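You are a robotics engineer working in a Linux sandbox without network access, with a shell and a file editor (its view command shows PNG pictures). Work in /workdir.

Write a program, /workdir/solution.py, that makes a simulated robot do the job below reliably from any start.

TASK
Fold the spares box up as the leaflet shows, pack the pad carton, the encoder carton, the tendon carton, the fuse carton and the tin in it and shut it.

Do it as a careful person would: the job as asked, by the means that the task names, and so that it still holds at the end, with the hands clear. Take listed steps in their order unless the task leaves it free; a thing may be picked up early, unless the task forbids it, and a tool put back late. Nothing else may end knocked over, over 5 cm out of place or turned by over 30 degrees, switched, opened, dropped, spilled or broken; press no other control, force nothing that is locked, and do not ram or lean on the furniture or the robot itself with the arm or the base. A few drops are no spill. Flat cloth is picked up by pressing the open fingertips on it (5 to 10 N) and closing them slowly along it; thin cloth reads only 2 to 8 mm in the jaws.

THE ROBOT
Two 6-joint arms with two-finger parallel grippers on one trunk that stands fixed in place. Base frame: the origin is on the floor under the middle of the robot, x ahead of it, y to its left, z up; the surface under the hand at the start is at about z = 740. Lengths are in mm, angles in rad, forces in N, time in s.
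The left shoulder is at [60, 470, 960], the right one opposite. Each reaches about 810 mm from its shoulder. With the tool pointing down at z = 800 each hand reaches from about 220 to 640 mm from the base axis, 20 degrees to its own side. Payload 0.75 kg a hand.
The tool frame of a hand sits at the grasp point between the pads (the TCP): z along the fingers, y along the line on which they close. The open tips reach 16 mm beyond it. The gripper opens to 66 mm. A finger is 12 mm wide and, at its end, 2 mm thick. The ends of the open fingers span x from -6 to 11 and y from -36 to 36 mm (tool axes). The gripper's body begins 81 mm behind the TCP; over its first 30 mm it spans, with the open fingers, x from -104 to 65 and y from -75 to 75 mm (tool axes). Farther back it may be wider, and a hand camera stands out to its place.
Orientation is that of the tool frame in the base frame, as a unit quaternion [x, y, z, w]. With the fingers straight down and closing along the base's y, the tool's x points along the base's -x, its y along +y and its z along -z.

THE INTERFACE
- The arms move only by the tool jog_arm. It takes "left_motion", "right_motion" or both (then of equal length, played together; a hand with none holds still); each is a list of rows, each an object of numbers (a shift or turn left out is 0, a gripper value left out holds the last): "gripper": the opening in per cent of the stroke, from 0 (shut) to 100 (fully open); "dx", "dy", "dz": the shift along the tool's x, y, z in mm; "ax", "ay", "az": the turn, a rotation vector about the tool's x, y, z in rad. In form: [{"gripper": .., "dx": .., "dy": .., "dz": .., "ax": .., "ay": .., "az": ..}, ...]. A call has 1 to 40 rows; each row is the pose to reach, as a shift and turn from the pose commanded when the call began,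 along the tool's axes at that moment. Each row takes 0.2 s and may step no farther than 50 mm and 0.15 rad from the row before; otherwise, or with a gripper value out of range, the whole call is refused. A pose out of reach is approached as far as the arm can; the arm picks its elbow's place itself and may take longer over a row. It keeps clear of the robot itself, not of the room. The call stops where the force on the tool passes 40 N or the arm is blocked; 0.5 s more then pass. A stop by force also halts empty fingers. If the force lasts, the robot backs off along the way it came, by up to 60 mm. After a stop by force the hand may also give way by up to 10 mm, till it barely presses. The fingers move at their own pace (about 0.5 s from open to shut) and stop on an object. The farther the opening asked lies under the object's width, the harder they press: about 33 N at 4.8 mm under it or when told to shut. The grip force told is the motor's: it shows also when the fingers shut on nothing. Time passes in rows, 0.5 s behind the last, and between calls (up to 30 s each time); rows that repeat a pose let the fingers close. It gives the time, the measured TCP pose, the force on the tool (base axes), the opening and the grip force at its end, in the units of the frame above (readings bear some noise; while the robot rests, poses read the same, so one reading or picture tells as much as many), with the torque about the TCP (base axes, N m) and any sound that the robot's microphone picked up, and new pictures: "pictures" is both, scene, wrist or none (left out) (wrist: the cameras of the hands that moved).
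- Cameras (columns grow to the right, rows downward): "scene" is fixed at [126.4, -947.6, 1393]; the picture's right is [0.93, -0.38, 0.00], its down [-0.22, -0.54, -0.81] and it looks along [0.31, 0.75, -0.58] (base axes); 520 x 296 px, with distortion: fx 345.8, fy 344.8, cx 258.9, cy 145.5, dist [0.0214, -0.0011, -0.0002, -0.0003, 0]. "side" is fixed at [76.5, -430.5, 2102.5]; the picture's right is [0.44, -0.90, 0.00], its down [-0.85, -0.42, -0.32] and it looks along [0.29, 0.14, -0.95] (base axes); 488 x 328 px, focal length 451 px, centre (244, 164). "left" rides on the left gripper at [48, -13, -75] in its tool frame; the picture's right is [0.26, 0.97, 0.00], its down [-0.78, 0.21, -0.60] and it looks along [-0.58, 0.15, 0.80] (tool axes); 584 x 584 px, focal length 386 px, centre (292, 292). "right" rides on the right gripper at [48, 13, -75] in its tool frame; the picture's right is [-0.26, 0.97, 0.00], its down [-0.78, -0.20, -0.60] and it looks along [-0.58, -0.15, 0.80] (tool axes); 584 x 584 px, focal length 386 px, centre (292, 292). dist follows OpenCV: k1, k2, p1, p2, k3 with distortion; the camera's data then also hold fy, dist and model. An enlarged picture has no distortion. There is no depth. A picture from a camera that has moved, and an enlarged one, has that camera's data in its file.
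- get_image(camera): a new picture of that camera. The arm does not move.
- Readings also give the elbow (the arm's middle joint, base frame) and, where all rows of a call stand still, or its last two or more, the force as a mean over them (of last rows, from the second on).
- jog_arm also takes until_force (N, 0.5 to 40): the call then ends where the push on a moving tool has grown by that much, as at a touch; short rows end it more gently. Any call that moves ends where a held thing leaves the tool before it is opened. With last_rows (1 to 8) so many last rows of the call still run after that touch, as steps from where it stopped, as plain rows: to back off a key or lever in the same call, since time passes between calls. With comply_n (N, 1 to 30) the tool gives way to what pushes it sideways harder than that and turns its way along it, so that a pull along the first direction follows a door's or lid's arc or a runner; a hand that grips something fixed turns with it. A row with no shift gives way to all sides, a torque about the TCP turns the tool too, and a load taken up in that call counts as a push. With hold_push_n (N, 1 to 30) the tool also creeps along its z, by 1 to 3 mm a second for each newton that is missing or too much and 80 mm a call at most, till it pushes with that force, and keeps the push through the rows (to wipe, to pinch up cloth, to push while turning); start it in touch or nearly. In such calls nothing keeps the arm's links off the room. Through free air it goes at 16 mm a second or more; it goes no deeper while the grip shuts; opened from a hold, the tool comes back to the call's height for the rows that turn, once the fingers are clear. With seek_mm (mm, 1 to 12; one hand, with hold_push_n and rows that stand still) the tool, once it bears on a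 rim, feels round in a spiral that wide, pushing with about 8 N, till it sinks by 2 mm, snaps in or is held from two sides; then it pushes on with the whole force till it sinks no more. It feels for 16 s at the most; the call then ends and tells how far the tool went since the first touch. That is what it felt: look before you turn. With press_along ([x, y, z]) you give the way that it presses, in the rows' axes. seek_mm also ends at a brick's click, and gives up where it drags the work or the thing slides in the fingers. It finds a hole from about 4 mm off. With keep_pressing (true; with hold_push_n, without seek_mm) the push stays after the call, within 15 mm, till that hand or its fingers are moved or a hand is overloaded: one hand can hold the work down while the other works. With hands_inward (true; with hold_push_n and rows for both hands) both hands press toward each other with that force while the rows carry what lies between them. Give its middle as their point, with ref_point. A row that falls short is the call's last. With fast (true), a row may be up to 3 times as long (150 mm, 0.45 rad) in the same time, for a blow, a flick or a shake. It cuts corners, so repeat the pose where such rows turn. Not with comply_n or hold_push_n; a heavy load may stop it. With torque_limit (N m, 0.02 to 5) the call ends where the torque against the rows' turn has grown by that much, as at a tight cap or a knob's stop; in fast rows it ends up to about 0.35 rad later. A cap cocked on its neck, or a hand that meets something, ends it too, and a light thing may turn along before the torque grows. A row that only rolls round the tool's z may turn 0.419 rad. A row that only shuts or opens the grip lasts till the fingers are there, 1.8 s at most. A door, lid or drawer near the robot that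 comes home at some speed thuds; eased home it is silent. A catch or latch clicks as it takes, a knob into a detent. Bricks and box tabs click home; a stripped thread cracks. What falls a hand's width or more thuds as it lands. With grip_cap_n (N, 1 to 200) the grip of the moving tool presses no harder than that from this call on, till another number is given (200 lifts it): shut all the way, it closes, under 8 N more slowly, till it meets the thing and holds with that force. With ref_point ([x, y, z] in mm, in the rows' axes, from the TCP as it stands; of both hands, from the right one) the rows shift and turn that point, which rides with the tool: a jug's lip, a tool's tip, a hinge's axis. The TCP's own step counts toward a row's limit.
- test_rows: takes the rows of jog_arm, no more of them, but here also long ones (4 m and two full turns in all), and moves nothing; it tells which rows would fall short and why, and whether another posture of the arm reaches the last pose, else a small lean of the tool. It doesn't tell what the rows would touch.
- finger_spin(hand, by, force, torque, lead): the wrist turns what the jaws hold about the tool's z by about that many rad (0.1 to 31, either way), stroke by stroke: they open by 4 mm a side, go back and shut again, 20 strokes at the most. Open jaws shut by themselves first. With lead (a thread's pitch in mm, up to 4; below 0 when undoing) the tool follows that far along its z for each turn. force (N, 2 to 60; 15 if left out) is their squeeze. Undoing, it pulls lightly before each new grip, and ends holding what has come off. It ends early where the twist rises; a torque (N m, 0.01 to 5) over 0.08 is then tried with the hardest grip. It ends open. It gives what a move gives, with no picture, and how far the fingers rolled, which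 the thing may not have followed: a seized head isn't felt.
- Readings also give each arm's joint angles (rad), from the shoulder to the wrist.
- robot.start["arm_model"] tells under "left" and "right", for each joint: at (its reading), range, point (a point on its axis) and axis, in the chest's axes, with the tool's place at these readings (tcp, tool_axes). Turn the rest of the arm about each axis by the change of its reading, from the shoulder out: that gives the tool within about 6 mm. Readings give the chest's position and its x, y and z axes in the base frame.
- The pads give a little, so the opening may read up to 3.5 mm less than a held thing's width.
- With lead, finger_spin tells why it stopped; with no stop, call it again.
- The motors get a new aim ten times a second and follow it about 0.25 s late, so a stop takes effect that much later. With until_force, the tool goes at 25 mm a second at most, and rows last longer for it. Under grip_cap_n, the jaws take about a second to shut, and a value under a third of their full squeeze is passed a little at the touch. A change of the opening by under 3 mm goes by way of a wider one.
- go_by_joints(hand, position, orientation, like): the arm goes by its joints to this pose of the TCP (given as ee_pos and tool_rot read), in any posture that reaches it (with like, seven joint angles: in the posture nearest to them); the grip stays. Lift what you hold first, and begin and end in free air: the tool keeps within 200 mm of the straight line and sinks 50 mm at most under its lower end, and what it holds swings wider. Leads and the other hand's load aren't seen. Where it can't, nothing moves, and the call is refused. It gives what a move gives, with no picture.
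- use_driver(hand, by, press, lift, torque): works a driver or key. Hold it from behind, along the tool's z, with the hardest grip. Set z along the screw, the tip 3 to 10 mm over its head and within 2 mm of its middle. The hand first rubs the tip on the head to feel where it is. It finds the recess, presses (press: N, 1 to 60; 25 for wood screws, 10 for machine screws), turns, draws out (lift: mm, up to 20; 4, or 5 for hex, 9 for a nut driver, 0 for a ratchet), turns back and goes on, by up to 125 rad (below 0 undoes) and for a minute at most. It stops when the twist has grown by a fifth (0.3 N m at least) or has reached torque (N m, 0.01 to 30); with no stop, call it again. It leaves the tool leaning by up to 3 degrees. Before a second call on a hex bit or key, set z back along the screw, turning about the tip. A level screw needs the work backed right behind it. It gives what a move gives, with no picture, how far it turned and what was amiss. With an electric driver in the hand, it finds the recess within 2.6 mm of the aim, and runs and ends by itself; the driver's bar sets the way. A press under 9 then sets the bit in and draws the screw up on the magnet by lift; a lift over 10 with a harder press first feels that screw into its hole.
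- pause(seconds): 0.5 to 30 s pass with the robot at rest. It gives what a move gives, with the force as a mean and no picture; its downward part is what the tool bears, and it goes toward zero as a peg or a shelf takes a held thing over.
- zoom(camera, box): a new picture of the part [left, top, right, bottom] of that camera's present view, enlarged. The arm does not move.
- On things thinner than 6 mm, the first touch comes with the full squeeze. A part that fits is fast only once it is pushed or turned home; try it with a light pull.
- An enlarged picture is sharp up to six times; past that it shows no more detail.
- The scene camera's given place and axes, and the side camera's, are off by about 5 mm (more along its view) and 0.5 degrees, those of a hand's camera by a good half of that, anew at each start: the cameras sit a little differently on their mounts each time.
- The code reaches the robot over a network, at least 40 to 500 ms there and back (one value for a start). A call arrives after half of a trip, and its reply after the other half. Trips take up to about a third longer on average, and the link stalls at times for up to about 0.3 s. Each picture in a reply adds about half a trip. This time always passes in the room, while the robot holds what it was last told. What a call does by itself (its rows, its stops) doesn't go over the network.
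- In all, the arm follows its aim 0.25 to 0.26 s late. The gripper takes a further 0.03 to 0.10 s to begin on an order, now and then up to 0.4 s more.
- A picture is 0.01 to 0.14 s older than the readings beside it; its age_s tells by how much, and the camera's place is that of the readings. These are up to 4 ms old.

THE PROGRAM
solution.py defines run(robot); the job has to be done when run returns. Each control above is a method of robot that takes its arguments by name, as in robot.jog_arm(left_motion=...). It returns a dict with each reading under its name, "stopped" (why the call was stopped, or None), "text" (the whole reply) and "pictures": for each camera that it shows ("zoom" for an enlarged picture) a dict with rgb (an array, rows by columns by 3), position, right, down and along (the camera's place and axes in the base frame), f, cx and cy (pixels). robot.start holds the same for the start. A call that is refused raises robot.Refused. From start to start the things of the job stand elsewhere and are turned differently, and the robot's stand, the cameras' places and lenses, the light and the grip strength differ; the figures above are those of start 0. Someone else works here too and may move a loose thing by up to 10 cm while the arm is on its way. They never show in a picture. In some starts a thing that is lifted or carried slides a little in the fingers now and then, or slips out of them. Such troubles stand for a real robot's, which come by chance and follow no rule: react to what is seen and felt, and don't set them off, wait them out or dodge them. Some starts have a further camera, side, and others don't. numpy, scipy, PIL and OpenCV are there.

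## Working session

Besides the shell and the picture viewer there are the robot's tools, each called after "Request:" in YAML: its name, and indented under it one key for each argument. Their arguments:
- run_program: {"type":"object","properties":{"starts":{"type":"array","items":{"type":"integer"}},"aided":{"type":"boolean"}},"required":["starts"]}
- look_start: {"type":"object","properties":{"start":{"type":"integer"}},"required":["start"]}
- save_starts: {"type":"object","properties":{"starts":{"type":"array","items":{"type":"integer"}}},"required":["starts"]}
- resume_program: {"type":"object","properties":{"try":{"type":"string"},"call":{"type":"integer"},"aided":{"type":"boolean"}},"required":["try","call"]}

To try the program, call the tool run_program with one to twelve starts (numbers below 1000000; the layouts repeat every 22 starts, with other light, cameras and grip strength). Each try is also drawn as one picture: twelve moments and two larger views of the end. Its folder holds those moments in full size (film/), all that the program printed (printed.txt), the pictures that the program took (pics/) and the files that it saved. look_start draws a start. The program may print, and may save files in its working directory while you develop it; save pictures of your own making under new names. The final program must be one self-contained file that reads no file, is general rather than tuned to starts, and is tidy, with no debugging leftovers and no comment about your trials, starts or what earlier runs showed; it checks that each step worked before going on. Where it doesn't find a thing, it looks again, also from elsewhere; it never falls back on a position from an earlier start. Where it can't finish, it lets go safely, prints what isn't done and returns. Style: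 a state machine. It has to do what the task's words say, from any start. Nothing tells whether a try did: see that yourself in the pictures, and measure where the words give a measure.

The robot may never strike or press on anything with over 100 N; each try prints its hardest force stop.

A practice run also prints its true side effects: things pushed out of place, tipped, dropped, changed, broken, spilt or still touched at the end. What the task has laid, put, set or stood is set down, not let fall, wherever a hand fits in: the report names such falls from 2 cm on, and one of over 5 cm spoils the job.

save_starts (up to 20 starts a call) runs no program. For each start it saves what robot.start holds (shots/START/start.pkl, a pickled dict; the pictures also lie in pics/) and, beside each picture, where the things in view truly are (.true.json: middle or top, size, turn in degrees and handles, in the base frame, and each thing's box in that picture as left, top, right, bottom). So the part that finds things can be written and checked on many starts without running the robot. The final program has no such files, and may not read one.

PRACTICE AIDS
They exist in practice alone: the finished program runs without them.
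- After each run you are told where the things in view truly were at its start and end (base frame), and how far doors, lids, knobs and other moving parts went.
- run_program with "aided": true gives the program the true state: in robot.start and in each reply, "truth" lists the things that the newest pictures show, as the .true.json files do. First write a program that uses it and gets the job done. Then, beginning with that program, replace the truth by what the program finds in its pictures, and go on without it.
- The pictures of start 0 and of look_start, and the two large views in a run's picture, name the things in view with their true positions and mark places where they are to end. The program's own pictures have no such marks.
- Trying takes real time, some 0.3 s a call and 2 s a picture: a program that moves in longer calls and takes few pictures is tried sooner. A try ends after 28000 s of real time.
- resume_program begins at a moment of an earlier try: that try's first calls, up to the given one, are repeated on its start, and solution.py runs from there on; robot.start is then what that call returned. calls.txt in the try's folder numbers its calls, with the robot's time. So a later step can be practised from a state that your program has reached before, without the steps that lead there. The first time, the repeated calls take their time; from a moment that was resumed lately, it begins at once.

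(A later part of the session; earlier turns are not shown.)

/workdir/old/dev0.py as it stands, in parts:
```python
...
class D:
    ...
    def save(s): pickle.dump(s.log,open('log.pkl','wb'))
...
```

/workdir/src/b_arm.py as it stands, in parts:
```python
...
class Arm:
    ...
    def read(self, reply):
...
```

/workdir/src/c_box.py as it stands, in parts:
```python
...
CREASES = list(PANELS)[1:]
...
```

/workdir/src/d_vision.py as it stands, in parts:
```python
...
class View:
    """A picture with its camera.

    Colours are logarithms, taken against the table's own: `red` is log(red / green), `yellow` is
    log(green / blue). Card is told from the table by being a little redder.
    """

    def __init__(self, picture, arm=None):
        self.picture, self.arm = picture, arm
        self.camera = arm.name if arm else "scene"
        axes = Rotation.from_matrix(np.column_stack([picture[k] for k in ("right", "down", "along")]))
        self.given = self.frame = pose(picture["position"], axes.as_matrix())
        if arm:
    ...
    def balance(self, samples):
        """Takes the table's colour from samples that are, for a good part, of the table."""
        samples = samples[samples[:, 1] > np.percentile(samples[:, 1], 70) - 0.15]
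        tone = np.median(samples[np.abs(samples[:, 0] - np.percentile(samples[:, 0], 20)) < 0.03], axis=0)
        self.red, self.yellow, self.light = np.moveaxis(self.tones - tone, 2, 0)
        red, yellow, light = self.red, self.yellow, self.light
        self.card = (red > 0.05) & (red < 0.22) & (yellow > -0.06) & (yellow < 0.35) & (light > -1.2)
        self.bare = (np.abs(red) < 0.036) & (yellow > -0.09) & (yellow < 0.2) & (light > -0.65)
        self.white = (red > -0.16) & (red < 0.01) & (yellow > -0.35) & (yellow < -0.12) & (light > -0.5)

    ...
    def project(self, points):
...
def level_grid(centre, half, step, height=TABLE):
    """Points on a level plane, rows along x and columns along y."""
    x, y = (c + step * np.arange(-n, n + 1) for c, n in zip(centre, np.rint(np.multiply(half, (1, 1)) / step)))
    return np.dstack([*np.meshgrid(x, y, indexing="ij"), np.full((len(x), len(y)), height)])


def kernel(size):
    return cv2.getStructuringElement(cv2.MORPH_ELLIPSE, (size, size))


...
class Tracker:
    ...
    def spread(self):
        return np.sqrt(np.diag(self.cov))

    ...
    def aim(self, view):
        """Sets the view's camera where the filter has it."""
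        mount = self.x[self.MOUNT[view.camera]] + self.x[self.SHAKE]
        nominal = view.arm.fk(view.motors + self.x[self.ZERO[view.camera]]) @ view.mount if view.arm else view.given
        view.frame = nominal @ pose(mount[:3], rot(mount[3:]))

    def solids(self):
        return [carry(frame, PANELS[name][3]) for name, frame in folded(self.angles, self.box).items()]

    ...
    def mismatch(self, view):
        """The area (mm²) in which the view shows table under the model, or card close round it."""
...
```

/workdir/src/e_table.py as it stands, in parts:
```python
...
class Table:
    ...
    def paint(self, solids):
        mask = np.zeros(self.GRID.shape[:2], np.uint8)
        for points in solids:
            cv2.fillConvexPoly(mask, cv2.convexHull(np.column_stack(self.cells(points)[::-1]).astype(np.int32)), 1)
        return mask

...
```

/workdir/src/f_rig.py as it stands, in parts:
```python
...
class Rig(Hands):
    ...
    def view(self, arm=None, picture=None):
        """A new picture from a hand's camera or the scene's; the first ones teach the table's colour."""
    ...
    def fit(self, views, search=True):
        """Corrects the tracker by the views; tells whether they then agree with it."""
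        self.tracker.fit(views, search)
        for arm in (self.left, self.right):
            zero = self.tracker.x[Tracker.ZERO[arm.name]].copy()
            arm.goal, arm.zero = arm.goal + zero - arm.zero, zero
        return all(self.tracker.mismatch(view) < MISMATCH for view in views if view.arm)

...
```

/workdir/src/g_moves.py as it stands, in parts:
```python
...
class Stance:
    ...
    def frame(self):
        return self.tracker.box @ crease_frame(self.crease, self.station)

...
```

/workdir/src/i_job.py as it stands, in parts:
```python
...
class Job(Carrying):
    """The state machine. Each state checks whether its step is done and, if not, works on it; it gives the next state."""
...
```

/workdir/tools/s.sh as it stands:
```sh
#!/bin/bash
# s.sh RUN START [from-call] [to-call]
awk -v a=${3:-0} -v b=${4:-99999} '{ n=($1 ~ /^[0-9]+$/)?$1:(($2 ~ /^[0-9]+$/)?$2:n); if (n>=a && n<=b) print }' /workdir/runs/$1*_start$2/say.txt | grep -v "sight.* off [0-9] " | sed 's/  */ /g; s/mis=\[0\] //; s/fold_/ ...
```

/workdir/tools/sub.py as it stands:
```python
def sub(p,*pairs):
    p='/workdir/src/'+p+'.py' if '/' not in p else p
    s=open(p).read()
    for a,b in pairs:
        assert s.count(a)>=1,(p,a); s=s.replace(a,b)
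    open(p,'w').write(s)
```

```bash
cd /workdir; cat > tools/rp.py <<'E'
# replay helpers: R=Replay('069',14); R.look(364) -> (job, views, entry);  python3 tools/rp.py RUN START CALL... draws out/a.png
import sys,glob,json,pickle,types,os
os.environ['OMP_NUM_THREADS']=os.environ['OPENBLAS_NUM_THREADS']='1'
from PIL import Image
for _f in sorted(glob.glob('/workdir/src/[a-y]_*.py')): exec(compile(open(_f).read(),_f,'exec'))
np.set_printoptions(suppress=True,linewidth=220,precision=1)
def short(c): return c if isinstance(c,str) else c[0][0]+''.join('+' if k>0 else '-' for k in c[1:])
class Replay:
    def __init__(s,run,start):
        s.dir=glob.glob(f'/workdir/runs/{run}*_start{start}')[0]; s.log=pickle.load(open(s.dir+'/log.pkl','rb'))
        calls=[int(l.split()[0]) for l in open(s.dir+'/calls.txt') if 'get_image' in l]
        pics=sorted(glob.glob(s.dir+'/pics/*.png'),key=lambda p:int(os.path.basename(p).split('_')[0]))
        s.first=[p for p in pics if os.path.basename(p).startswith('000_')]; pics=[p for p in pics if p not in s.first]
        s.pics=dict(zip(calls[::-1],pics[::-1])); s.snaps={int(os.path.basename(p).split('_')[1]):p for p in glob.glob(s.dir+'/snap_*.pkl')}
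    def picture(s,n,cam='scene'):
        p=s.pics[n] if n else [q for q in s.first if cam in q][0]; d=json.load(open(p[:-3]+'json')); d['rgb']=np.array(Image.open(p).convert('RGB')); return d
    def job(s,n):
        st=pickle.load(open(s.snaps[max([k for k in s.snaps if k<=n and k>0] or [min(k for k in s.snaps if k>0)])],'rb'))
        r=types.SimpleNamespace(start=dict(st['start'],pictures={k:dict(p,rgb=np.zeros((584,584,3),np.uint8)) for k,p in st['start']['pictures'].items()}),Refused=RuntimeError)
        g=Job(r); g.__dict__.update(st['own'])
        for k in ('left','right','tracker','table'): getattr(g,k).__dict__.update(st[k])
        for i,d in zip(g.items,st['items']): i.__dict__.update(d)
        return g
    def look(s,n):
        e=[e for e in s.log if e['n']==n][0]; g=s.job(n); g.tracker.x,g.tracker.cov=e['before'][0].copy(),e['before'][1].astype(float); vs=[]
        for cam,k,m in e['views']:
            arm=None if cam=='scene' else getattr(g,cam)
            if arm: arm.motors=m
            vs.append(g.view(arm,s.picture(k,cam)))
        return g,vs,e
def draw(g,v,size=584):
    im=v.picture['rgb'].copy(); g.tracker.aim(v); a=im.copy()
    a[v.card]=a[v.card]*.5+(120,0,0); a[v.bare]=a[v.bare]*.6+(0,70,0)
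    for p in g.tracker.solids():
        if ((p-v.eye)@v.frame[:3,2]>15).all(): cv2.polylines(a,[np.rint((v.project(p)-.5)*8).astype(np.int32)],True,(0,255,255),1,cv2.LINE_AA,3)
    return cv2.resize(a,(size,int(size*a.shape[0]/a.shape[1])),interpolation=cv2.INTER_AREA)
def errs(g,e):
    A=g.tracker.angles; S=dict(zip(CREASES,np.degrees(g.tracker.spread[3:17])))
    return f"err {(g.tracker.place-e['box'])*(1,1,57.3) if e['box'] is not None else ''} "+' '.join(f"{short(c)}={A[c]:.0f}~{S[c]:.1f}({t:.0f})" for c,t in e['truth'].items() if abs(A[c]-t)>1.5)
def sheet(ims,cols=3):
    h=max(i.shape[0] for i in ims); ims=[np.pad(i,((0,h-i.shape[0]),(0,0),(0,0))) for i in ims]; cols=min(cols,len(ims)); ims+=[ims[0]*0]*(-len(ims)%cols)
    Image.fromarray(np.vstack([np.hstack(ims[i:i+cols]) for i in range(0,len(ims),cols)])).save('/workdir/out/a.png')
if __name__=='__main__':
    R=Replay(sys.argv[1],sys.argv[2]); ims=[]
    for n in map(int,sys.argv[3:]):
        g,vs,e=R.look(n); ok=g.fit(vs,e['search']); print(n,ok,[g.tracker.mismatch(v) for v in vs],errs(g,e)); ims+=[draw(g,v,480) for v in vs]
    sheet(ims)
E
python3 tools/rp.py 069 14 364 362 374
```

```text
364 False [5247] err [-0.4  0.  -1. ] inner=35~0.7(32) rim=-1~0.1(1)
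362 True [36] err [ 3.5  0.1 -0.3] inner=36~0.8(32) e++=88~1.0(85)
374 False [828, 144, 1863] err [ 4.5  1.2 -0. ] inner=38~1.0(32) rim=-1~0.7(1) front=39~0.4(41) e++=88~1.5(85) e-+=84~5.8(86)
```

View /workdir/out/a.png

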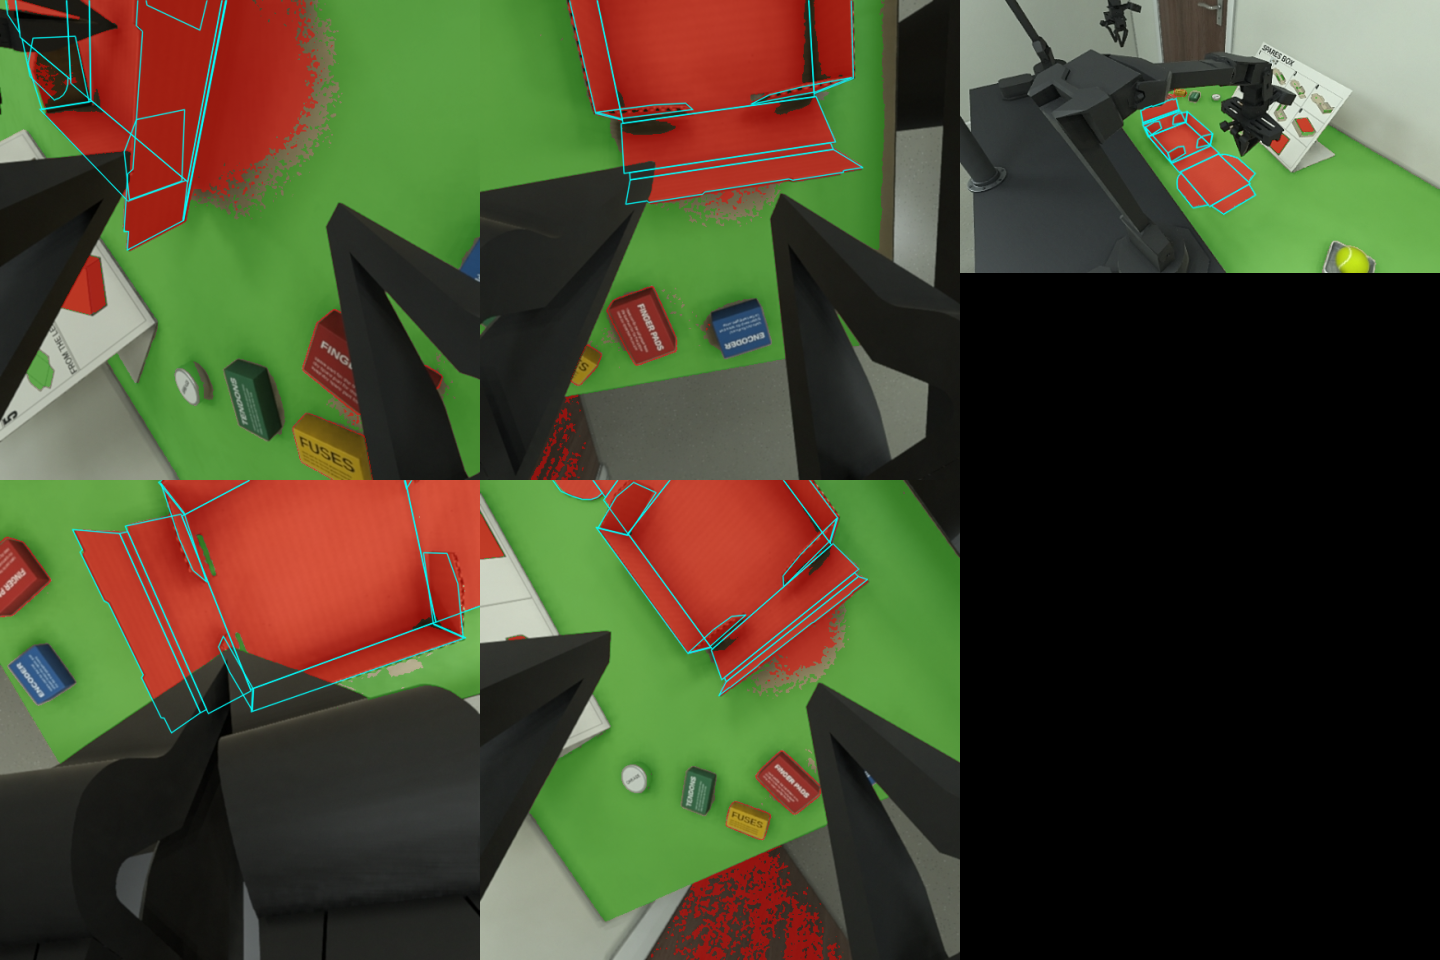

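```bash
cd /workdir; cat > out/sc.py <<'E'
exec(open('/workdir/tools/rp.py').read().split("if __name__")[0])
ims=[]
for run,st in (('069',14),('067',14),('067',2),('067',4)):
  try: R=Replay(run,st)
  except Exception as e: print(run,st,e); continue
  C=[];T=[]
  for e in R.log[::2]:
    if e['n']<35 or len(e['views'])>1: continue
    g,vs,e=R.look(e['n']); g.tracker.x=e['after']; v=vs[0]; g.tracker.aim(v)
    m=v.paint(g.tracker.solids()); grid=level_grid(g.tracker.x[:2],300,3); 
    inside=cv2.erode(m,kernel(9))>0; around=(cv2.dilate(m,kernel(121))>0)&(cv2.dilate(m,kernel(9))==0)
    top=v.paint([np.array([(g.table.front+15,-480,740),(590,-480,740),(590,g.table.end-15,740),(g.table.front+15,g.table.end-15,740)])])>0
    F=np.dstack([v.light,v.red,v.yellow]); C.append(F[inside][::7]); T.append(F[around&top][::7])
  C=np.vstack(C);T=np.vstack(T)
  for k,rng in ((1,(-.1,.4)),(2,(-.3,.5))):
    h=lambda A:np.log1p(np.histogram2d(A[:,k],A[:,0],bins=(200,300),range=(rng,(-2,.5)))[0])[::-1]
    im=np.dstack([h(C),h(T),0*h(T)]); im=np.clip(im/5*255,0,255).astype(np.uint8); im=cv2.resize(im,(480,320))
    for l in (-1.5,-1,-.5,0): x=int((l+2)/2.5*480); im[:,x,2]=255
    for r in (0,.1,.2,.3): y=int((rng[1]-r)/(rng[1]-rng[0])*320); im[y,:,2]=255
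    ims.append(im)
sheet(ims,2)
E
ls runs | tail -12; python3 out/sc.py
```

```text
065_start0
065_start14
065_start4
066_start14
067_start0
067_start14
067_start2
067_start4
068_start14
068_start17
068_start2
069_start14
```

View /workdir/out/a.png

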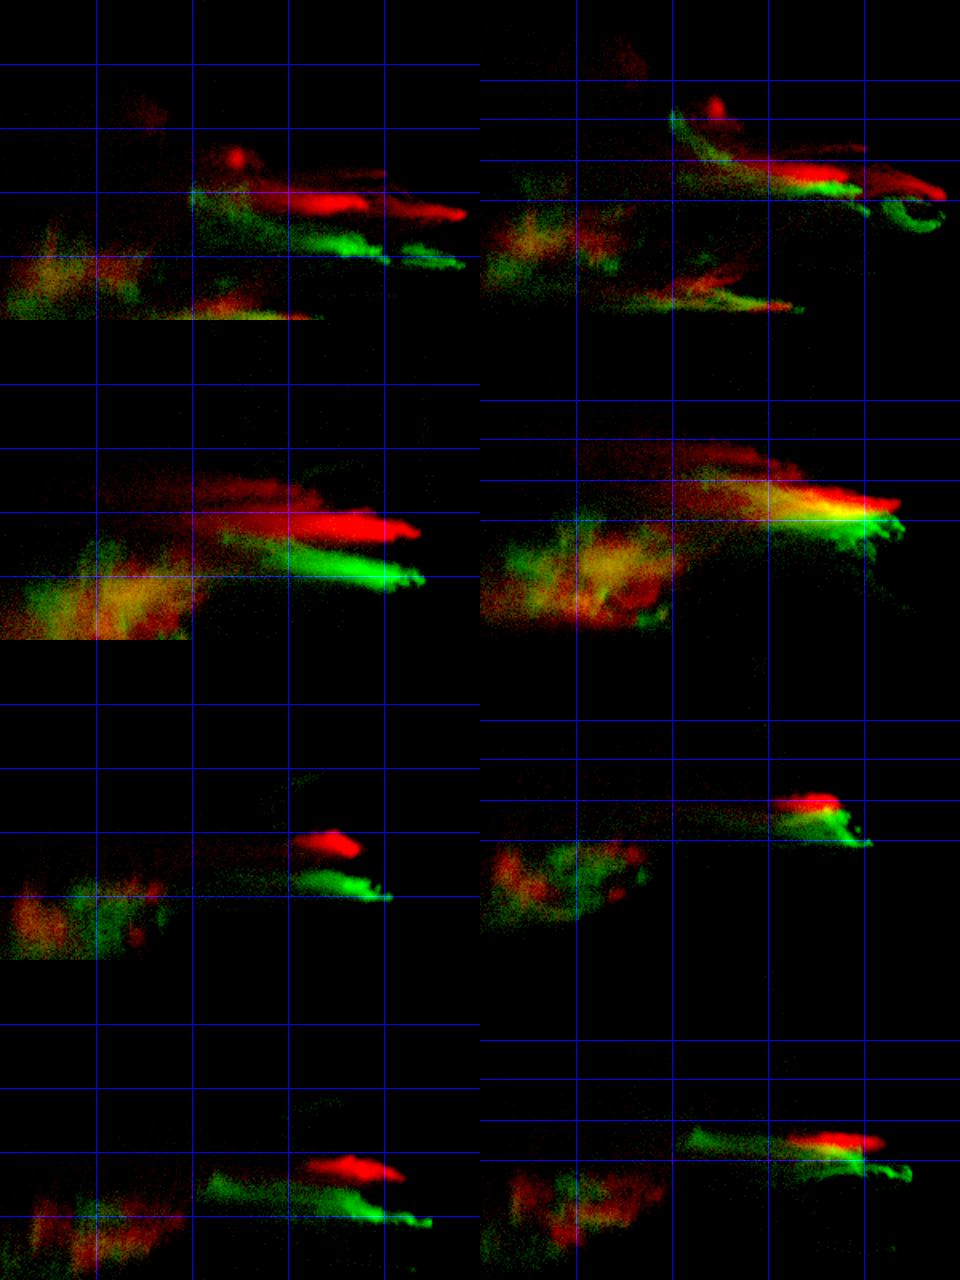

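```bash
cd /workdir; python3 - <<'E'
exec(open('/workdir/tools/sub.py').read())
sub('d_vision',("self.card = (red > 0.05) & (red < 0.22) & (yellow > -0.06) & (yellow < 0.35) & (light > -1.2)",
"self.card = (red > np.maximum(0.05, 0.02 - 0.11 * light)) & (red < 0.25) & (np.abs(yellow - 0.15) < 0.21)"),
("Card is told from the table by being a little redder.","Card is a little redder than the table; so is the table in the card's shade."))
E
python3 tools/rp.py 069 14 364 362 374 381 387; cat > ex/a.py <<'E'
VERBOSE=('lift_front','roll_front','raise_back')
STOP_AT = lambda g: g.tries[g.state] > 0 or g.tries['front']>3 or g.state=='pack'
E
./b ex/a.py 069_start14 362
```

```text
364 True [621] err [-0.4  0.  -1. ] inner=35~0.7(32) rim=-1~0.1(1)
362 True [0] err [ 3.5  0.1 -0.3] inner=36~0.8(32) e++=88~1.0(85)
374 True [927, 144, 702] err [ 4.5  1.2 -0. ] inner=38~1.0(32) rim=-1~0.7(1) front=39~0.4(41) e++=88~1.5(85) e-+=84~5.8(86)
381 True [891, 0, 0] err [ 4.2  0.9 -0.2] inner=39~1.4(32) rim=-0~1.4(1) front=39~0.4(41) e++=87~0.7(85) e-+=89~4.8(86) e--=88~11.9(86)
387 True [180] err [ 4.3  1.  -0.2] inner=40~1.4(32) rim=-0~1.4(1) front=39~0.3(41) e++=87~0.6(85) e-+=89~4.6(86) e+-=90~0.5(85)
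2248 lines
```

Request:
resume_program:
  try: "069_start14"
  call: 362
  aided: true

```text
start 14: the program ran to its end; ended at 770 s after 37 calls; force stops 0; side effects: none; picture: runs/070_start14/film.png
truly, at the start (base frame, mm): spares box middle [352.0, -164.0, 741.0], turned -176.0 degrees; pad carton middle [352.0, 107.0, 749.0], turned 105.0 degrees; spares box inside top [352.0, -166.0, 743.0], turned -176.0 degrees; encoder carton middle [333.0, 206.0, 750.0], turned 29.0 degrees; tendon carton middle [562.0, 183.0, 749.0], turned -138.0 degrees; fuse carton middle [433.0, 133.0, 749.0], turned 119.0 degrees; tin middle [636.0, 120.0, 749.0], turned 178.0 degrees; spares box right side middle [245.0, -172.0, 741.0], turned to -0.0 degrees (shut 90.0, open 0.0); spares box front wall middle [343.0, -52.0, 741.0], turned to -0.0 degrees (shut 90.0, open 0.0); spares box right front ear middle [237.0, -60.0, 741.0], turned to -0.0 degrees (shut 90.0, open 0.0); spares box wall top middle [341.0, -23.0, 741.0], turned to -0.0 degrees (shut 90.0, open 0.0); spares box back wall middle [361.0, -276.0, 741.0], turned to -0.0 degrees (shut 90.0, open 0.0); spares box left side middle [459.0, -155.0, 741.0], turned to -0.0 degrees (shut 90.0, open 0.0); spares box inner wall middle [339.0, 5.0, 741.0], turned to -0.0 degrees (shut 90.0, open 0.0); spares box right back ear middle [254.0, -284.0, 741.0], turned to 0.0 degrees (shut 90.0, open 0.0); spares box left front ear middle [450.0, -43.0, 741.0], turned to -0.0 degrees (shut 90.0, open 0.0)
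truly, at the end (base frame, mm): spares box middle [373.0, 22.0, 741.0], turned 125.0 degrees; pad carton middle [450.0, 230.0, 749.0], turned 102.0 degrees; spares box inside top [372.0, 21.0, 743.0], turned 125.0 degrees; encoder carton middle [359.0, 249.0, 750.0], turned 9.0 degrees; tendon carton middle [562.0, 183.0, 749.0], turned -138.0 degrees; fuse carton middle [526.0, 249.0, 749.0], turned 131.0 degrees; tin middle [636.0, 120.0, 749.0], turned 178.0 degrees; spares box right side middle [324.0, 92.0, 767.0], turned to 80.1 degrees (shut 90.0, open 0.0); spares box right front ear middle [410.0, 117.0, 772.0], turned to 86.2 degrees (shut 90.0, open 0.0); spares box right back ear middle [270.0, 20.0, 772.0], turned to 85.6 degrees (shut 90.0, open 0.0); spares box inner wall middle [471.0, 91.0, 804.0], turned to 69.4 degrees (shut 90.0, open 0.0); spares box wall top middle [477.0, 95.0, 778.0], turned to 0.8 degrees (shut 90.0, open 0.0); spares box front wall middle [459.0, 82.0, 759.0], turned to 42.1 degrees (shut 90.0, open 0.0); spares box left front ear middle [475.0, 25.0, 771.0], turned to 85.4 degrees (shut 90.0, open 0.0); spares box back wall middle [281.0, -43.0, 742.0], turned to 0.0 degrees (shut 90.0, open 0.0); spares box left lid wing middle [247.0, -186.0, 742.0], turned to 0.9 degrees (shut 90.0, open 0.0)
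truly, parts that move: spares box right side turns from 90 (shut) to 0 (open) degrees: -0 at the start, -0 to 92.1 on the way, 80.1 at the end; spares box front wall turns from 90 (shut) to 0 (open) degrees: -0 at the start, -0.2 to 79.8 on the way, 42.1 at the end; spares box right front ear turns from 90 (shut) to 0 (open) degrees: -0 at the start, -0 to 87.2 on the way, 86.2 at the end; spares box wall top turns from 90 (shut) to 0 (open) degrees: -0 at the start, -2.4 to 10.9 on the way, 0.8 at the end; spares box back wall turns from 90 (shut) to 0 (open) degrees: -0 at the start, -0 to 0.1 on the way, 0 at the end; spares box left side turns from 90 (shut) to 0 (open) degrees: -0 at the start, -0 to 92 on the way, 82.5 at the end; spares box inner wall turns from 90 (shut) to 0 (open) degrees: -0 at the start, -0 to 122.2 on the way, 69.4 at the end; spares box right back ear turns from 90 (shut) to 0 (open) degrees: 0 at the start, 0 to 85.9 on the way, 85.6 at the end
Trouble with the front wall: out of reach.
Trouble with the front wall: out of reach.
Trouble with the front wall: the box does not look as it should.
```

```bash
cd /workdir; W=260 tools/s.sh 070 14
```

```text
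362 t=675 front roll_front
 363 l free at [0.8 203.6 83.9] d [0.8 0.4 2.7] w=66.0/66 g=0.1 | s+=80 s-=80 inner=32 front=41 e-+=86 e+-=85 e--=86 [354.0, -39.0, 741.0] 0
 364 look l mis=[1116] box [353.3 -38.8 0.1] err [-0.7 0.2 -0.9] front=40 inner=35(32) s+=80 e++=88(85) e+-=86 s-=81 e-+=86 e--=87
 365 l free at [1.2 181.8 36.9] d [1.2 -0.3 2.] w=66.0/66 g=0.1 | s+=80 s-=80 inner=32 front=41 e++=85 e+-=85 e--=86 [354.0, -39.0, 741.0] 0
 366 l at [0.5 78.6 35.4] d [0.5 -0.6 5.2] w=40.7/39 g=9.2 | s+=90 s-=91 inner=112 rim=8 front=69 e++=92 e+-=85 e--=86 [354.0, -39.0, 741.0] 0
 367 r at [5.5 -38.1 5.9] d [1.7 -0.1 -0.1] w=0.1/0 g=24.0 | s+=90 s-=91 inner=112 rim=8 front=70 e++=92 e+-=85 e--=86 [354.0, -39.0, 741.0] 0
 368 r free at [5.2 -36.1 84.8] d [1.4 1.9 -1.2] w=0.1/0 g=23.7 | s+=90 s-=91 inner=112 rim=8 front=70 e++=91 e+-=85 e--=86 [354.0, -39.0, 741.0] 0
 369 l at [2.2 75.3 39.2] d [2.2 -2.4 13.9] w=37.6/24 g=31.2 | s+=92 s-=92 inner=122 front=75 e++=98 e+-=85 e--=86 [355.0, -41.0, 741.0] 0
 370 left hand out of reach, approached as far as the arm can: row 3 (row 3: the arm would meet the other arm; short by 4.0 mm and 0.052 rad)
 370 l at [6.9 68.2 42.2] d [0. 0. 0.] w=39.6/14 g=31.1 | s+=92 s-=92 inner=122 front=77 e++=98 e+-=85 e--=86 [359.0, -49.0, 741.0] 0
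 TROUBLE 370 roll_front out of reach
370 t=693 front withdraw
 376 left hand out of reach, approached as far as the arm can: row 7 (row 7: joint 4 at its end (1 is at the shoulder); short by 23.0 mm and 0.052 rad)
 TROUBLE 376 withdraw out of reach
376 t=706 front withdraw
380 t=720 front survey
 386 look srl mis=[927, 1008, 990] box [376.6 33.1 -54.1] err [3.6 11.1 1.] front=29~3 rim=32~11(1) inner=59~10(69) s+=69(82) e++=86~6 e+-=86~6 s-=91(80) e-+=85~6 e--=86~6
 387 look l mis=[972] box [376.6 33.6 -54.4] err [3.6 11.6 0.6] front=28 rim=43~8(1) inner=49~8(69) s+=69(82) e++=86~6 e+-=78(85) s-=91(80) e-+=84~6(86) e--=86~6
 389 look l mis=[1971] box [376.6 33.6 -54.5] err [3.6 11.6 0.5] front=28(42) rim=44~8(1) inner=48~8(69) s+=69(82) e++=86~6 e+-=78(85) s-=91(80) e-+=83~6(86) e--=86~6
 TROUBLE 389 survey the box does not look as it should
389 t=748 front withdraw
390 t=755 front survey
 396 look srl mis=[144, 0, 1287] box [376.5 21.7 -54.6] err [3.5 -0.3 0.4] front=39(42) rim=27~4(1) inner=47~4(69) s+=77 e++=89(85) e+-=84 s-=86(80) e-+=86 e--=86~6
 397 look l mis=[954] box [376.2 21.8 -54.6] err [3.2 -0.2 0.4] front=40(42) rim=25~4(1) inner=49~3(69) s+=81 e++=88(85) e+-=84 s-=86(80) e-+=86 e--=86~6
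 398 look l mis=[855] box [375.9 21.9 -54.6] err [2.9 -0.1 0.4] front=40(42) rim=23~3(1) inner=50~3(69) s+=82 e++=88(85) e+-=85 s-=86(80) e-+=86 e--=86~6
 399 look l mis=[747] box [375.7 22. -54.6] err [2.7 0. 0.4] front=40(42) rim=22~3(1) inner=51~3(69) s+=83 e++=88(85) e+-=85 s-=86(80) e-+=86 e--=86~6
END 399 front t=765 real=144 cpu=17 box [375.7 22. -54.6] err [2.7 0. 0.4] front=40(42) rim=22~3(1) inner=51~3(69) s+=83 e++=88(85) e+-=85 s-=86(80) e-+=86 e--=86~6
```

```bash
cd /workdir; ls old/ex | tr '\n' ' '; ls runs | sed -n '40,70p' | tr '\n' ' '; cat runs/048*/say.txt | cut -c1-230 | tail -60
```

```text
cal.py lib1.py p1.py p10.py p11.py p12.py p13.py p14.py p14_rimpress.py p15.py p16.py p17.py p18.py p19.py p2.py p20.py p21.py p22.py p3.py p4.py p5.py p6.py p7.py p8.py p9.py 038_start14 039_start14 040_start14 041_start14 042_start14 043_start14 044_start14 045_start14 046_start14 047_start14 048_start14 049_start14 050_start14 051_start14 052_start14 053_start14 054_start14 055_start14 056_start14 057_start14 058_start14 059_start14 060_start14 061_start14 062_start14 063_start14 064_start14 065_start0 065_start14 065_start4 066_start14 309 touch at [-58.1  82.3  56.5] d [-0.1 -1.7 -0.5] r [-0.1  0.2 -0. ] w=0.0 g=24.7 F=10 | front wall=90.5 inner wall=119.6 wall top=58.6 right front ear=90.0 right side=87.9 left side=87.9 left back ear=84.4 right back ear=84.8 |
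['stops so far: 2, the hardest at 40 N']
310 press 5 at [-57.1  82.2  56.1] d [ 0.9 -1.8  2.1] r [-0.1 -0.1  0. ] w=0.0 g=24.7 F=16 | front wall=90.5 inner wall=118.8 wall top=60.1 right front ear=90.0 right side=87.9 left side=87.9 left back ear=84.4 right back ear=84.8
['stops so far: 2, the hardest at 40 N']
311 press 9 at [-57.   81.6  53.8] d [ 1.  -2.4 -0.2] r [-0.2 -0.1  0. ] w=0.0 g=24.1 F=21 | front wall=89.9 inner wall=100.0 wall top=80.2 right front ear=89.6 right side=88.8 left side=88.8 left back ear=84.4 right back ear=84.8
['heard: click, click', 'stops so far: 2, the hardest at 40 N']
312 press 13 at [-56.9  81.2  53.7] d [ 1.1 -2.8 -0.3] r [-0.2  0.  -0.1] w=0.0 g=24.4 F=26 | front wall=90.2 inner wall=99.9 wall top=80.5 right front ear=89.9 right side=88.8 left side=88.8 left back ear=84.4 right back ear=84.8
['stops so far: 2, the hardest at 40 N']
== snap 313 pressed t=None
314 open at [-1.5 76.1  4.2] d [-1.5  0.8 -1.8] r [0.3 0.  0.1] w=25.1 g=0.0 F=20 | inner wall=98.4 front wall=90.3 wall top=82.0 right front ear=90.0 right side=88.9 left side=88.9 left back ear=84.4 right back ear=84.8 | box [36
316 off at [-57.4  79.8 137. ] d [-0.7 -1.  -1.9] r [0.  0.3 0. ] w=0.0 g=24.6 F=8 | inner wall=98.0 front wall=89.5 wall top=81.1 right front ear=89.6 left side=88.9 right side=88.9 left back ear=84.4 right back ear=84.8 | box [3
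317 open at [-0.3 63.7  5. ] d [-0.3  0.9 -1. ] r [ 0.2  0.2 -0.1] w=50.0 g=0.1 F=23 | inner wall=98.0 front wall=89.5 wall top=81.1 right front ear=89.6 left side=88.9 right side=88.9 left back ear=84.4 right back ear=84.7 | box 
== snap 318 end t=None
```

```bash
cd /workdir; tail -75 runs/048*/solution.py | cut -c1-260 | grep -v "^SNAP"
```

```text
    def width(f): al=90-lean-f; return h*np.tan(np.radians(al))+2.5*cosd(al)
    def B(f,o,out=0,z=0):
        y,zz=vec(W*cosd(f),1.25+W*sind(f))-h*vec(sind(lean),cosd(lean))+1.25*vec(cosd(lean),-sind(lean))
        return hand(C,y+out,zz+z,-lean,roll,-o/2)
    o0=min(66,width(phi)+20); out=h*sind(lean)+6
    g.fly(arm,arm.solve(B(phi,o0,out,75)),o0); relook(g,arm); C=crease(g,name,station)
    g.move(arm,[B(phi,o0,out,14)]); g.move(arm,[B(phi,o0,out,3),B(phi,o0,2,2)],speed=30); tell(g,arm,'under')
    os=np.linspace(o0,width(phi),4)[1:]
    g.follow(arm,[(B(phi,o,0,-0.5),o) for o in os]+[(B(phi,os[-1],0,-0.5),0)]*2,grip_cap_n=10); tell(g,arm,'pinched')
    g.follow(arm,[(B(f,width(f)),0) for f in np.r_[np.linspace(phi,90-lean,10)[1:],90-lean]]); g.grip(arm,0,grip_cap_n=200); tell(g,arm,'raised')
    if not 1<arm.width<5: raise Trouble('missed')
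    return grip_on(name,W-h,station,roll)

def ear(g,arm,s,e,top,pitch,roll,r=44,z=32):
    w=g.world; phi=now(g,('side',s))
    def K(f,z,out=0):
        T=hand_pose((81.4*s+out*s,(83.2+r)*e,z),vec(0,e*sind(pitch),-cosd(pitch)),X)@turn(Z,roll)
        return w.box@turn(Z,np.radians(f)*s*e,vec(81.4*s,83.2*e,0))@T
    out=42*cosd(phi)
    g.fly(arm,arm.solve(K(0,85,out)),45); relook(g,arm)
    g.move(arm,[K(0,z,out)],speed=70); g.follow(arm,[(K(0,z,out*k),o) for k,o in ((1,30),(.7,15),(.3,0),(0,0),(0,0))]); tell(g,arm,f'got')
    for a,b in ((0,top/2),(top/2,top)):
        g.move(arm,[K(f,z+0.5) for f in np.linspace(a,b,8)],speed=50,spin=0.6,free=False); tell(g,arm,'%.0f'%b)
    g.call('pause',seconds=3); g.move(arm,[K(f,z) for f in np.linspace(top,0.6*top,5)],speed=50,spin=0.6,free=False)
    g.grip(arm,25); g.move(arm,[K(0.6*top,90)]); tell(g,arm,'free')

def devmove(g,arm,name,to):
    t=g.robot.truth[name]; d=rot(Z*np.radians(t['yaw']))@Y; p=vec(*t['centre'][:2],TABLE+5)+(3,1,0)
    T=pick(arm,hand_pose(p,-Z,d)); g.fly(arm,arm.solve(shifted(T,Z*70)),66); g.move(arm,[T]); g.grip(arm,0); tell(g,arm,'item')
    U=T.copy(); U[:2,3]=to; g.move(arm,[shifted(T,Z*50),shifted(U,Z*50),shifted(U,Z*1)]); g.grip(arm,66); g.move(arm,[shifted(U,Z*80)])


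def rollover(g,L,R,roll=0,f1=80,zb=22,stage=0):
    follow=lambda a,st,**k: g.follow(a,st,loose=True,**k)
    w=g.world; C=crease(g,'front',0)
    def A(f1,psi,r=38,F=0,most=46):
        f2=np.interp(f1+psi,[225,270],[8,75]); f3=psi-f2
        a=carry(folded({'front':f1,'rim':f2,'inner':f3})['inner'],(0,144.4+r,0))[1:]-(86.6,0)
        b=vec(1.25+(zb-1.25)/np.tan(np.radians(f1)),zb); d=b-a
        lean=np.clip(np.degrees(np.arctan2(-d[1],d[0])),0,most); o=min(66,d@vec(cosd(lean),-sind(lean))) if lean>0 else d[0]
        if lean==most: o=min(66,(a[1]-zb)/sind(most))
        T=hand(C,a[0],a[1],-lean,roll,o/2)
        return T,o,-Z*F,T[:3,3]
    p1,psi=now(g,'front'),now(g,'inner')+now(g,'rim')
    if stage<1:
        T=A(p1-14,psi,r=36)[0]; g.move(L,[shifted(T,C[:3,1]*25+Z*25),T],opening=66); tell(g,L,'outside')
        follow(L,[A(f,psi,r=36) for f in np.linspace(p1-8,f1,8)]); tell(g,L,'f1')
        follow(L,[A(f1,p) for p in np.linspace(psi+5,80,8)]); tell(g,L,'psi=80')
        follow(L,[A(f1,p) for p in np.linspace(85,105,5)]); tell(g,L,'psi=105')
    follow(L,[A(f1,p) for p in np.linspace(118,130,3)]); tell(g,L,'psi=130'); g.view(L)
    snap(g,'psi130')
    unhold(g,R); g.fly(R,g.rest(R)); tell(g,L,'alone')
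    follow(L,[A(f,p,F=2) for f,p in zip(np.linspace(f1,85,5),np.linspace(134,150,5))]); tell(g,L,'psi=150')
    follow(L,[A(f,p,F=3) for f,p in zip(np.linspace(86,88,5),np.linspace(153,165,5))]); tell(g,L,'psi=165'); g.view(L)
    follow(L,[A(f,p,F=4) for f,p in zip(np.linspace(88,90,5),np.linspace(168,180,5))]); tell(g,L,'psi=180'); say(heard(g))
    T=hand(C,-3.4,14,0,roll); follow(L,[(T,o,-Z*4,T[:3,3]) for o in (6,4,4,4)]); tell(g,L,'shut'); say(heard(g)); g.view(L)
    snap(g,'squeezed')
    g.grip(L,40); g.move(L,[shifted(T,Z*70)]); tell(g,L,'free'); g.view(L)

def heard(g): return [l for l in g.reply['text'].split('\n') if not l.startswith(('left','right','chest','time'))]
def experiment(g):
    L,R,w=g.left,g.right,g.world
    w.x[:3]=truebox(g)+(3.5,1.5,0); C=crease(g,'front',0)
    follow=lambda st,**k: g.follow(L,st,loose=True,**k)
    def S(z,o,F=0,cmd=None,p=20): T=turn(w.box[:3,1],np.radians(p),carry(C,(0,0,z)))@hand(C,1.25-o/2,z,0,0); return T,o if cmd is None else cmd,-Z*F,T[:3,3]
    T=lean_pose(w.box,(-58,84,57),-X,25,-np.pi/2); p=T[:3,3]
    g.fly(R,R.solve(shifted(T,Z*50+vec(-20,0,0))),0); g.move(R,[shifted(T,Z*15)],speed=60); g.settle(R,1.5,2); g.view(R)
    g.follow(R,[(shifted(T,Z*z),0,-Z*f,p) for z,f in ((8,0),(4,0),(2,0),(0,0),(0,2))]); tell(g,R,'touch'); say(heard(g))
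    for F in (5,9,13):
        g.follow(R,[(shifted(T,-Z*3),0,-Z*F,p)]*3); tell(g,R,'press %d'%F); say(heard(g))
    g.view(R); snap(g,'pressed')
    follow([S(6,o) for o in (14,20,25,25)]); tell(g,L,'open')
    unhold(g,R); tell(g,R,'off'); follow([S(6,o) for o in (30,40,50,50)]); tell(g,L,'open'); g.view(L)
```

```bash
cd /workdir; for r in 043 044 045 046 047; do echo "== $r"; cat runs/${r}*/say.txt | grep -v "^\[" | sed 's/ back ear=[0-9.]*//g; s/ left left//; s/ right right//; s/ wall//g; s/  */ /g' | cut -c1-200 | tail -14; done; sed -n '/^def experiment/,$p' runs/047*/solution.py | grep -v "^SNAP" | tail -14 | cut -c1-240
```

```text
== 043
283 psi=130 at [ 4. 72.5 45.4] d [ 4. -4.4 14.3] r [-1.5 -0.7 0.4] w=34.4 g=0.2 F=13 | top=8.5 inner=92.1 front=88.4 left front ear=89.3 left right left side=83.3 right side=83.7 | box [366.0, -115.0,
== snap 284 psi130 t=None
287 alone at [ 4.2 71.8 45.5] d [ 4.2 -5. 14.3] r [-1.4 -1. 0.1] w=34.4 g=0.9 F=11 | top=8.5 inner=91.4 front=89.0 left front ear=89.5 left side=83.3 right side=83.7 left right | box [366.0, -115.0, 7
288 psi=150 at [ 3.2 76.8 37.5] d [ 3.2 -1.1 12.5] r [-1.4 -0.8 0.6] w=24.8 g=1.9 F=12 | top=10.7 inner=125.7 front=90.0 left front ear=89.6 left side=85.4 right side=85.4 left right | box [365.0, -11
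289 psi=165 at [ 2.7 77.8 34. ] d [ 2.7 -2.1 13.2] r [-1. -0.7 -0. ] w=19.4 g=7.0 F=21 | top=22.8 inner=126.1 front=90.4 left front ear=89.9 left side=86.2 right side=86.2 left right | box [365.0, -11
291 psi=180 at [ 2.9 79. 33.9] d [ 2.9 -4.3 17.9] r [-1.2 -1. -0.2] w=14.6 g=29.1 F=22 | top=32.8 inner=125.8 front=90.5 left front ear=89.9 left side=86.7 right side=86.7 left right | box [365.0, -11
292 shut at [ 3.4 79.3 32.3] d [ 3.4 -3.9 18.3] r [-1.4 -1. -0.3] w=12.0 g=21.4 F=18 | top=42.7 inner=124.1 front=90.5 left front ear=89.9 left side=87.0 right side=87.0 left right | box [366.0, -114.
== snap 293 squeezed t=None
295 free at [ 2.7 83.2 91.2] d [2.7 0. 7.2] r [-1.1 -0.7 0.2] w=41.4 g=4.7 F=8 | inner=104.2 front=84.8 top=25.1 left front ear=89.0 left side=87.1 right side=87.1 left right back=-2.0 | box [365.0, -
== snap 296 end t=None
== 044
 try: experiment(rig)
 File "solution.py", line 1076, in experiment
 follow([S(12,o,2) for o in (30,40,50,66)]); tell(g,L,'66'); g.view(L)
 File "solution.py", line 1070, in <lambda>
 follow=lambda st,**k: g.follow(L,st,loose=True,**k)
 File "solution.py", line 324, in follow
 self.play({arm: arm.track(steps)}, False, **options)
 File "solution.py", line 230, in track
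 q = self.solve(there)
 File "solution.py", line 189, in solve
 raise Trouble(f"the {self.name} hand can't reach {np.round(tip[:3, 3])}")
<run_path>.Trouble: the left hand can't reach [367. -45. 752.]

== snap 299 end t=534.3
== 045
 STOP 301 stopped in row 10 (left hand): the held thing left the tool; the commanded pose is now the measured one
 STOP 302 stopped (left hand): the held thing left the tool; the commanded pose is now the measured one
303 leaned at [-0.5 85.3 5. ] d [-0.5 2.4 -1. ] r [0.2 0.3 0.3] w=9.3 g=6.2 F=17 | front=90.5 inner=121.1 top=57.6 left side=87.8 right side=87.9 left right | box [364.0, -46.0, 742.0] -175.0 tilt 0
== snap 303 leaned t=542.2
Traceback (most recent call last):
 File "solution.py", line 810, in run
 try: experiment(rig)
 File "solution.py", line 1075, in experiment
 g.fly(R,R.solve(shifted(T,Z*50+vec(-20,-35,0))),0); g.view(R); g.move(R,[shifted(T,Z*15)],speed=60); g.settle(R,1.5,2); g.view(R)
 File "solution.py", line 189, in solve
 raise Trouble(f"the {self.name} hand can't reach {np.round(tip[:3, 3])}")
<run_path>.Trouble: the right hand can't reach [291. -5. 847.]

== snap 303 end t=542.2
== 046
310 touch at [-54.4 78.5 59.3] d [ 1.6 -2.5 2.3] r [-0.3 0. -0.7] w=0.0 g=23.8 F=4 | front=90.5 inner=119.9 top=58.1 right front ear=90.0 right side=87.9 left side=87.9 right left | box [364.0, -46.0,
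311 press 5 at [-55.7 76.4 52.4] d [ 0.3 -4.6 -1.6] r [-0.9 0.4 -0.9] w=0.0 g=24.3 F=6 | front=90.5 inner=119.7 top=58.5 right front ear=90.0 right side=87.9 left side=87.9 right left | box [364.0, -4
312 press 9 at [-58.2 70.3 41.6] d [ -2.2 -10.7 -12.4] r [-2.3 0.9 -0.9] w=0.0 g=24.4 F=4 | front=90.5 inner=119.6 right front ear=90.0 top=58.8 right side=87.9 left side=87.9 right left | box [364.0,
313 press 13 at [-59.6 66.6 35.1] d [ -3.6 -14.4 -18.9] r [-2.9 1.3 -1.2] w=0.0 g=23.9 F=5 | front=90.5 inner=119.5 right front ear=90.0 top=58.8 right side=87.9 left side=87.9 right left | box [364.0
== snap 315 pressed t=None
316 open at [-1.2 76.4 4.8] d [-1.2 1. -1.2] r [ 0.3 0.3 -0.1] w=25.1 g=1.9 F=22 | front=89.1 inner=111.4 right front ear=89.5 top=47.6 right side=87.6 left side=87.7 right left | box [361.0, -44.0, 7
318 off at [-59.4 69.4 125.5] d [0.7 3.9 7.2] r [ 0.4 -0.5 -0.4] w=0.0 g=24.2 F=8 | front=89.1 inner=111.5 top=47.6 right front ear=89.5 left side=87.7 right side=87.6 left right | box [361.0, -45.0, 
319 open at [-0. 63.8 4.9] d [-0. 1. -1.1] r [0. 0.1 0.2] w=50.2 g=0.1 F=24 | front=58.7 inner=72.5 top=32.3 right front ear=85.2 left side=84.2 right side=85.3 left right | box [364.0, -66.0, 742.0] 
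== snap 320 end t=None
== 047
Traceback (most recent call last):
 File "solution.py", line 810, in run
 try: experiment(rig)
 File "solution.py", line 1073, in experiment
 g.fly(R,R.solve(shifted(T,Z*50+vec(-20,0,0))),0); g.move(R,[shifted(T,Z*15)],speed=60); g.settle(R,1.5,2); g.view(R)
 File "solution.py", line 744, in fly
 self.play({arm: [(step, arm.opening if opening is None else opening, np.zeros(6)) for step in path]})
 File "solution.py", line 303, in play
 raise Trouble(fault)
<run_path>.Trouble: out of reach

== snap 304 end t=545.2
def experiment(g):
    L,R,w=g.left,g.right,g.world
    w.x[:3]=truebox(g)+(3.5,1.5,0); C=crease(g,'front',0)
    follow=lambda st,**k: g.follow(L,st,loose=True,**k)
    def S(z,o,F=0,cmd=None,p=20): T=turn(w.box[:3,1],np.radians(p),carry(C,(0,0,z)))@hand(C,1.25-o/2,z,0,0); return T,o if cmd is None else cmd,-Z*F,T[:3,3]
    T=lean_pose(w.box,(-58,84,57),-X,25,-np.pi/2); p=T[:3,3]
    g.fly(R,R.solve(shifted(T,Z*50+vec(-20,0,0))),0); g.move(R,[shifted(T,Z*15)],speed=60); g.settle(R,1.5,2); g.view(R)
    g.follow(R,[(shifted(T,Z*z),0,-Z*f,p) for z,f in ((8,0),(4,0),(2,0),(0,0),(0,2))]); tell(g,R,'touch'); say(heard(g))
    for F in (5,9,13):
        g.follow(R,[(shifted(T,-Z*3),0,-Z*F,p)]*3); tell(g,R,'press %d'%F); say(heard(g))
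    g.view(R); snap(g,'pressed')
    follow([S(6,o) for o in (14,20,25,25)]); tell(g,L,'open')
    unhold(g,R); tell(g,R,'off'); follow([S(6,o) for o in (30,40,50,50)]); tell(g,L,'open'); g.view(L)
```

```bash
cd /workdir; sed -n '366,382p' runs/070_start14/calls.txt; ls runs/070_start14/film; cat tools/mos.py
```

```text
366 686.8 s jog_arm
367 687.9 s jog_arm
368 689.3 s jog_arm
369 691.4 s jog_arm
370 692.6 s jog_arm
371 696.9 s go_by_joints
372 698.1 s jog_arm
373 700.2 s jog_arm
374 701.4 s jog_arm
375 703.6 s jog_arm
376 705.6 s jog_arm
377 706.4 s go_by_joints
378 715.0 s jog_arm
379 717.1 s jog_arm
380 720.5 s jog_arm
381 720.6 s get_image
382 728.0 s jog_arm
00_586s.png
01_617s.png
02_617s.png
03_651s.png
04_651s.png
05_687s.png
06_687s.png
07_721s.png
08_721s.png
09_755s.png
10_755s.png
11_770s.png
import sys,glob,cv2,numpy as np
# mos.py run pattern [cols] [width] [first] [last] [crop x0 y0 x1 y1]
run=glob.glob(f'/workdir/runs/{sys.argv[1]}*')[0]; fs=sorted(glob.glob(f'{run}/{sys.argv[2]}'))
a=[int(x) for x in sys.argv[3:]]+[None]*9; cols=a[0] or 3; W=a[1] or 450; fs=fs[a[2]:a[3]]
ims=[]
for f in fs:
    im=cv2.imread(f)
    if a[4] is not None: im=im[a[5]:a[7],a[4]:a[6]]
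    im=cv2.resize(im,(W,int(W*im.shape[0]/im.shape[1])),interpolation=cv2.INTER_AREA if im.shape[1]>W else cv2.INTER_CUBIC); cv2.putText(im,f.split('/')[-1][:-4],(3,14),0,0.45,(0,255,255),1); ims.append(im)
H=max(i.shape[0] for i in ims); ims=[np.pad(i,((0,H-i.shape[0]),(0,0),(0,0))) for i in ims]
while len(ims)%cols: ims.append(ims[0]*0)
cv2.imwrite('/workdir/out/a.png',np.vstack([np.hstack(ims[i:i+cols]) for i in range(0,len(ims),cols)]))
```

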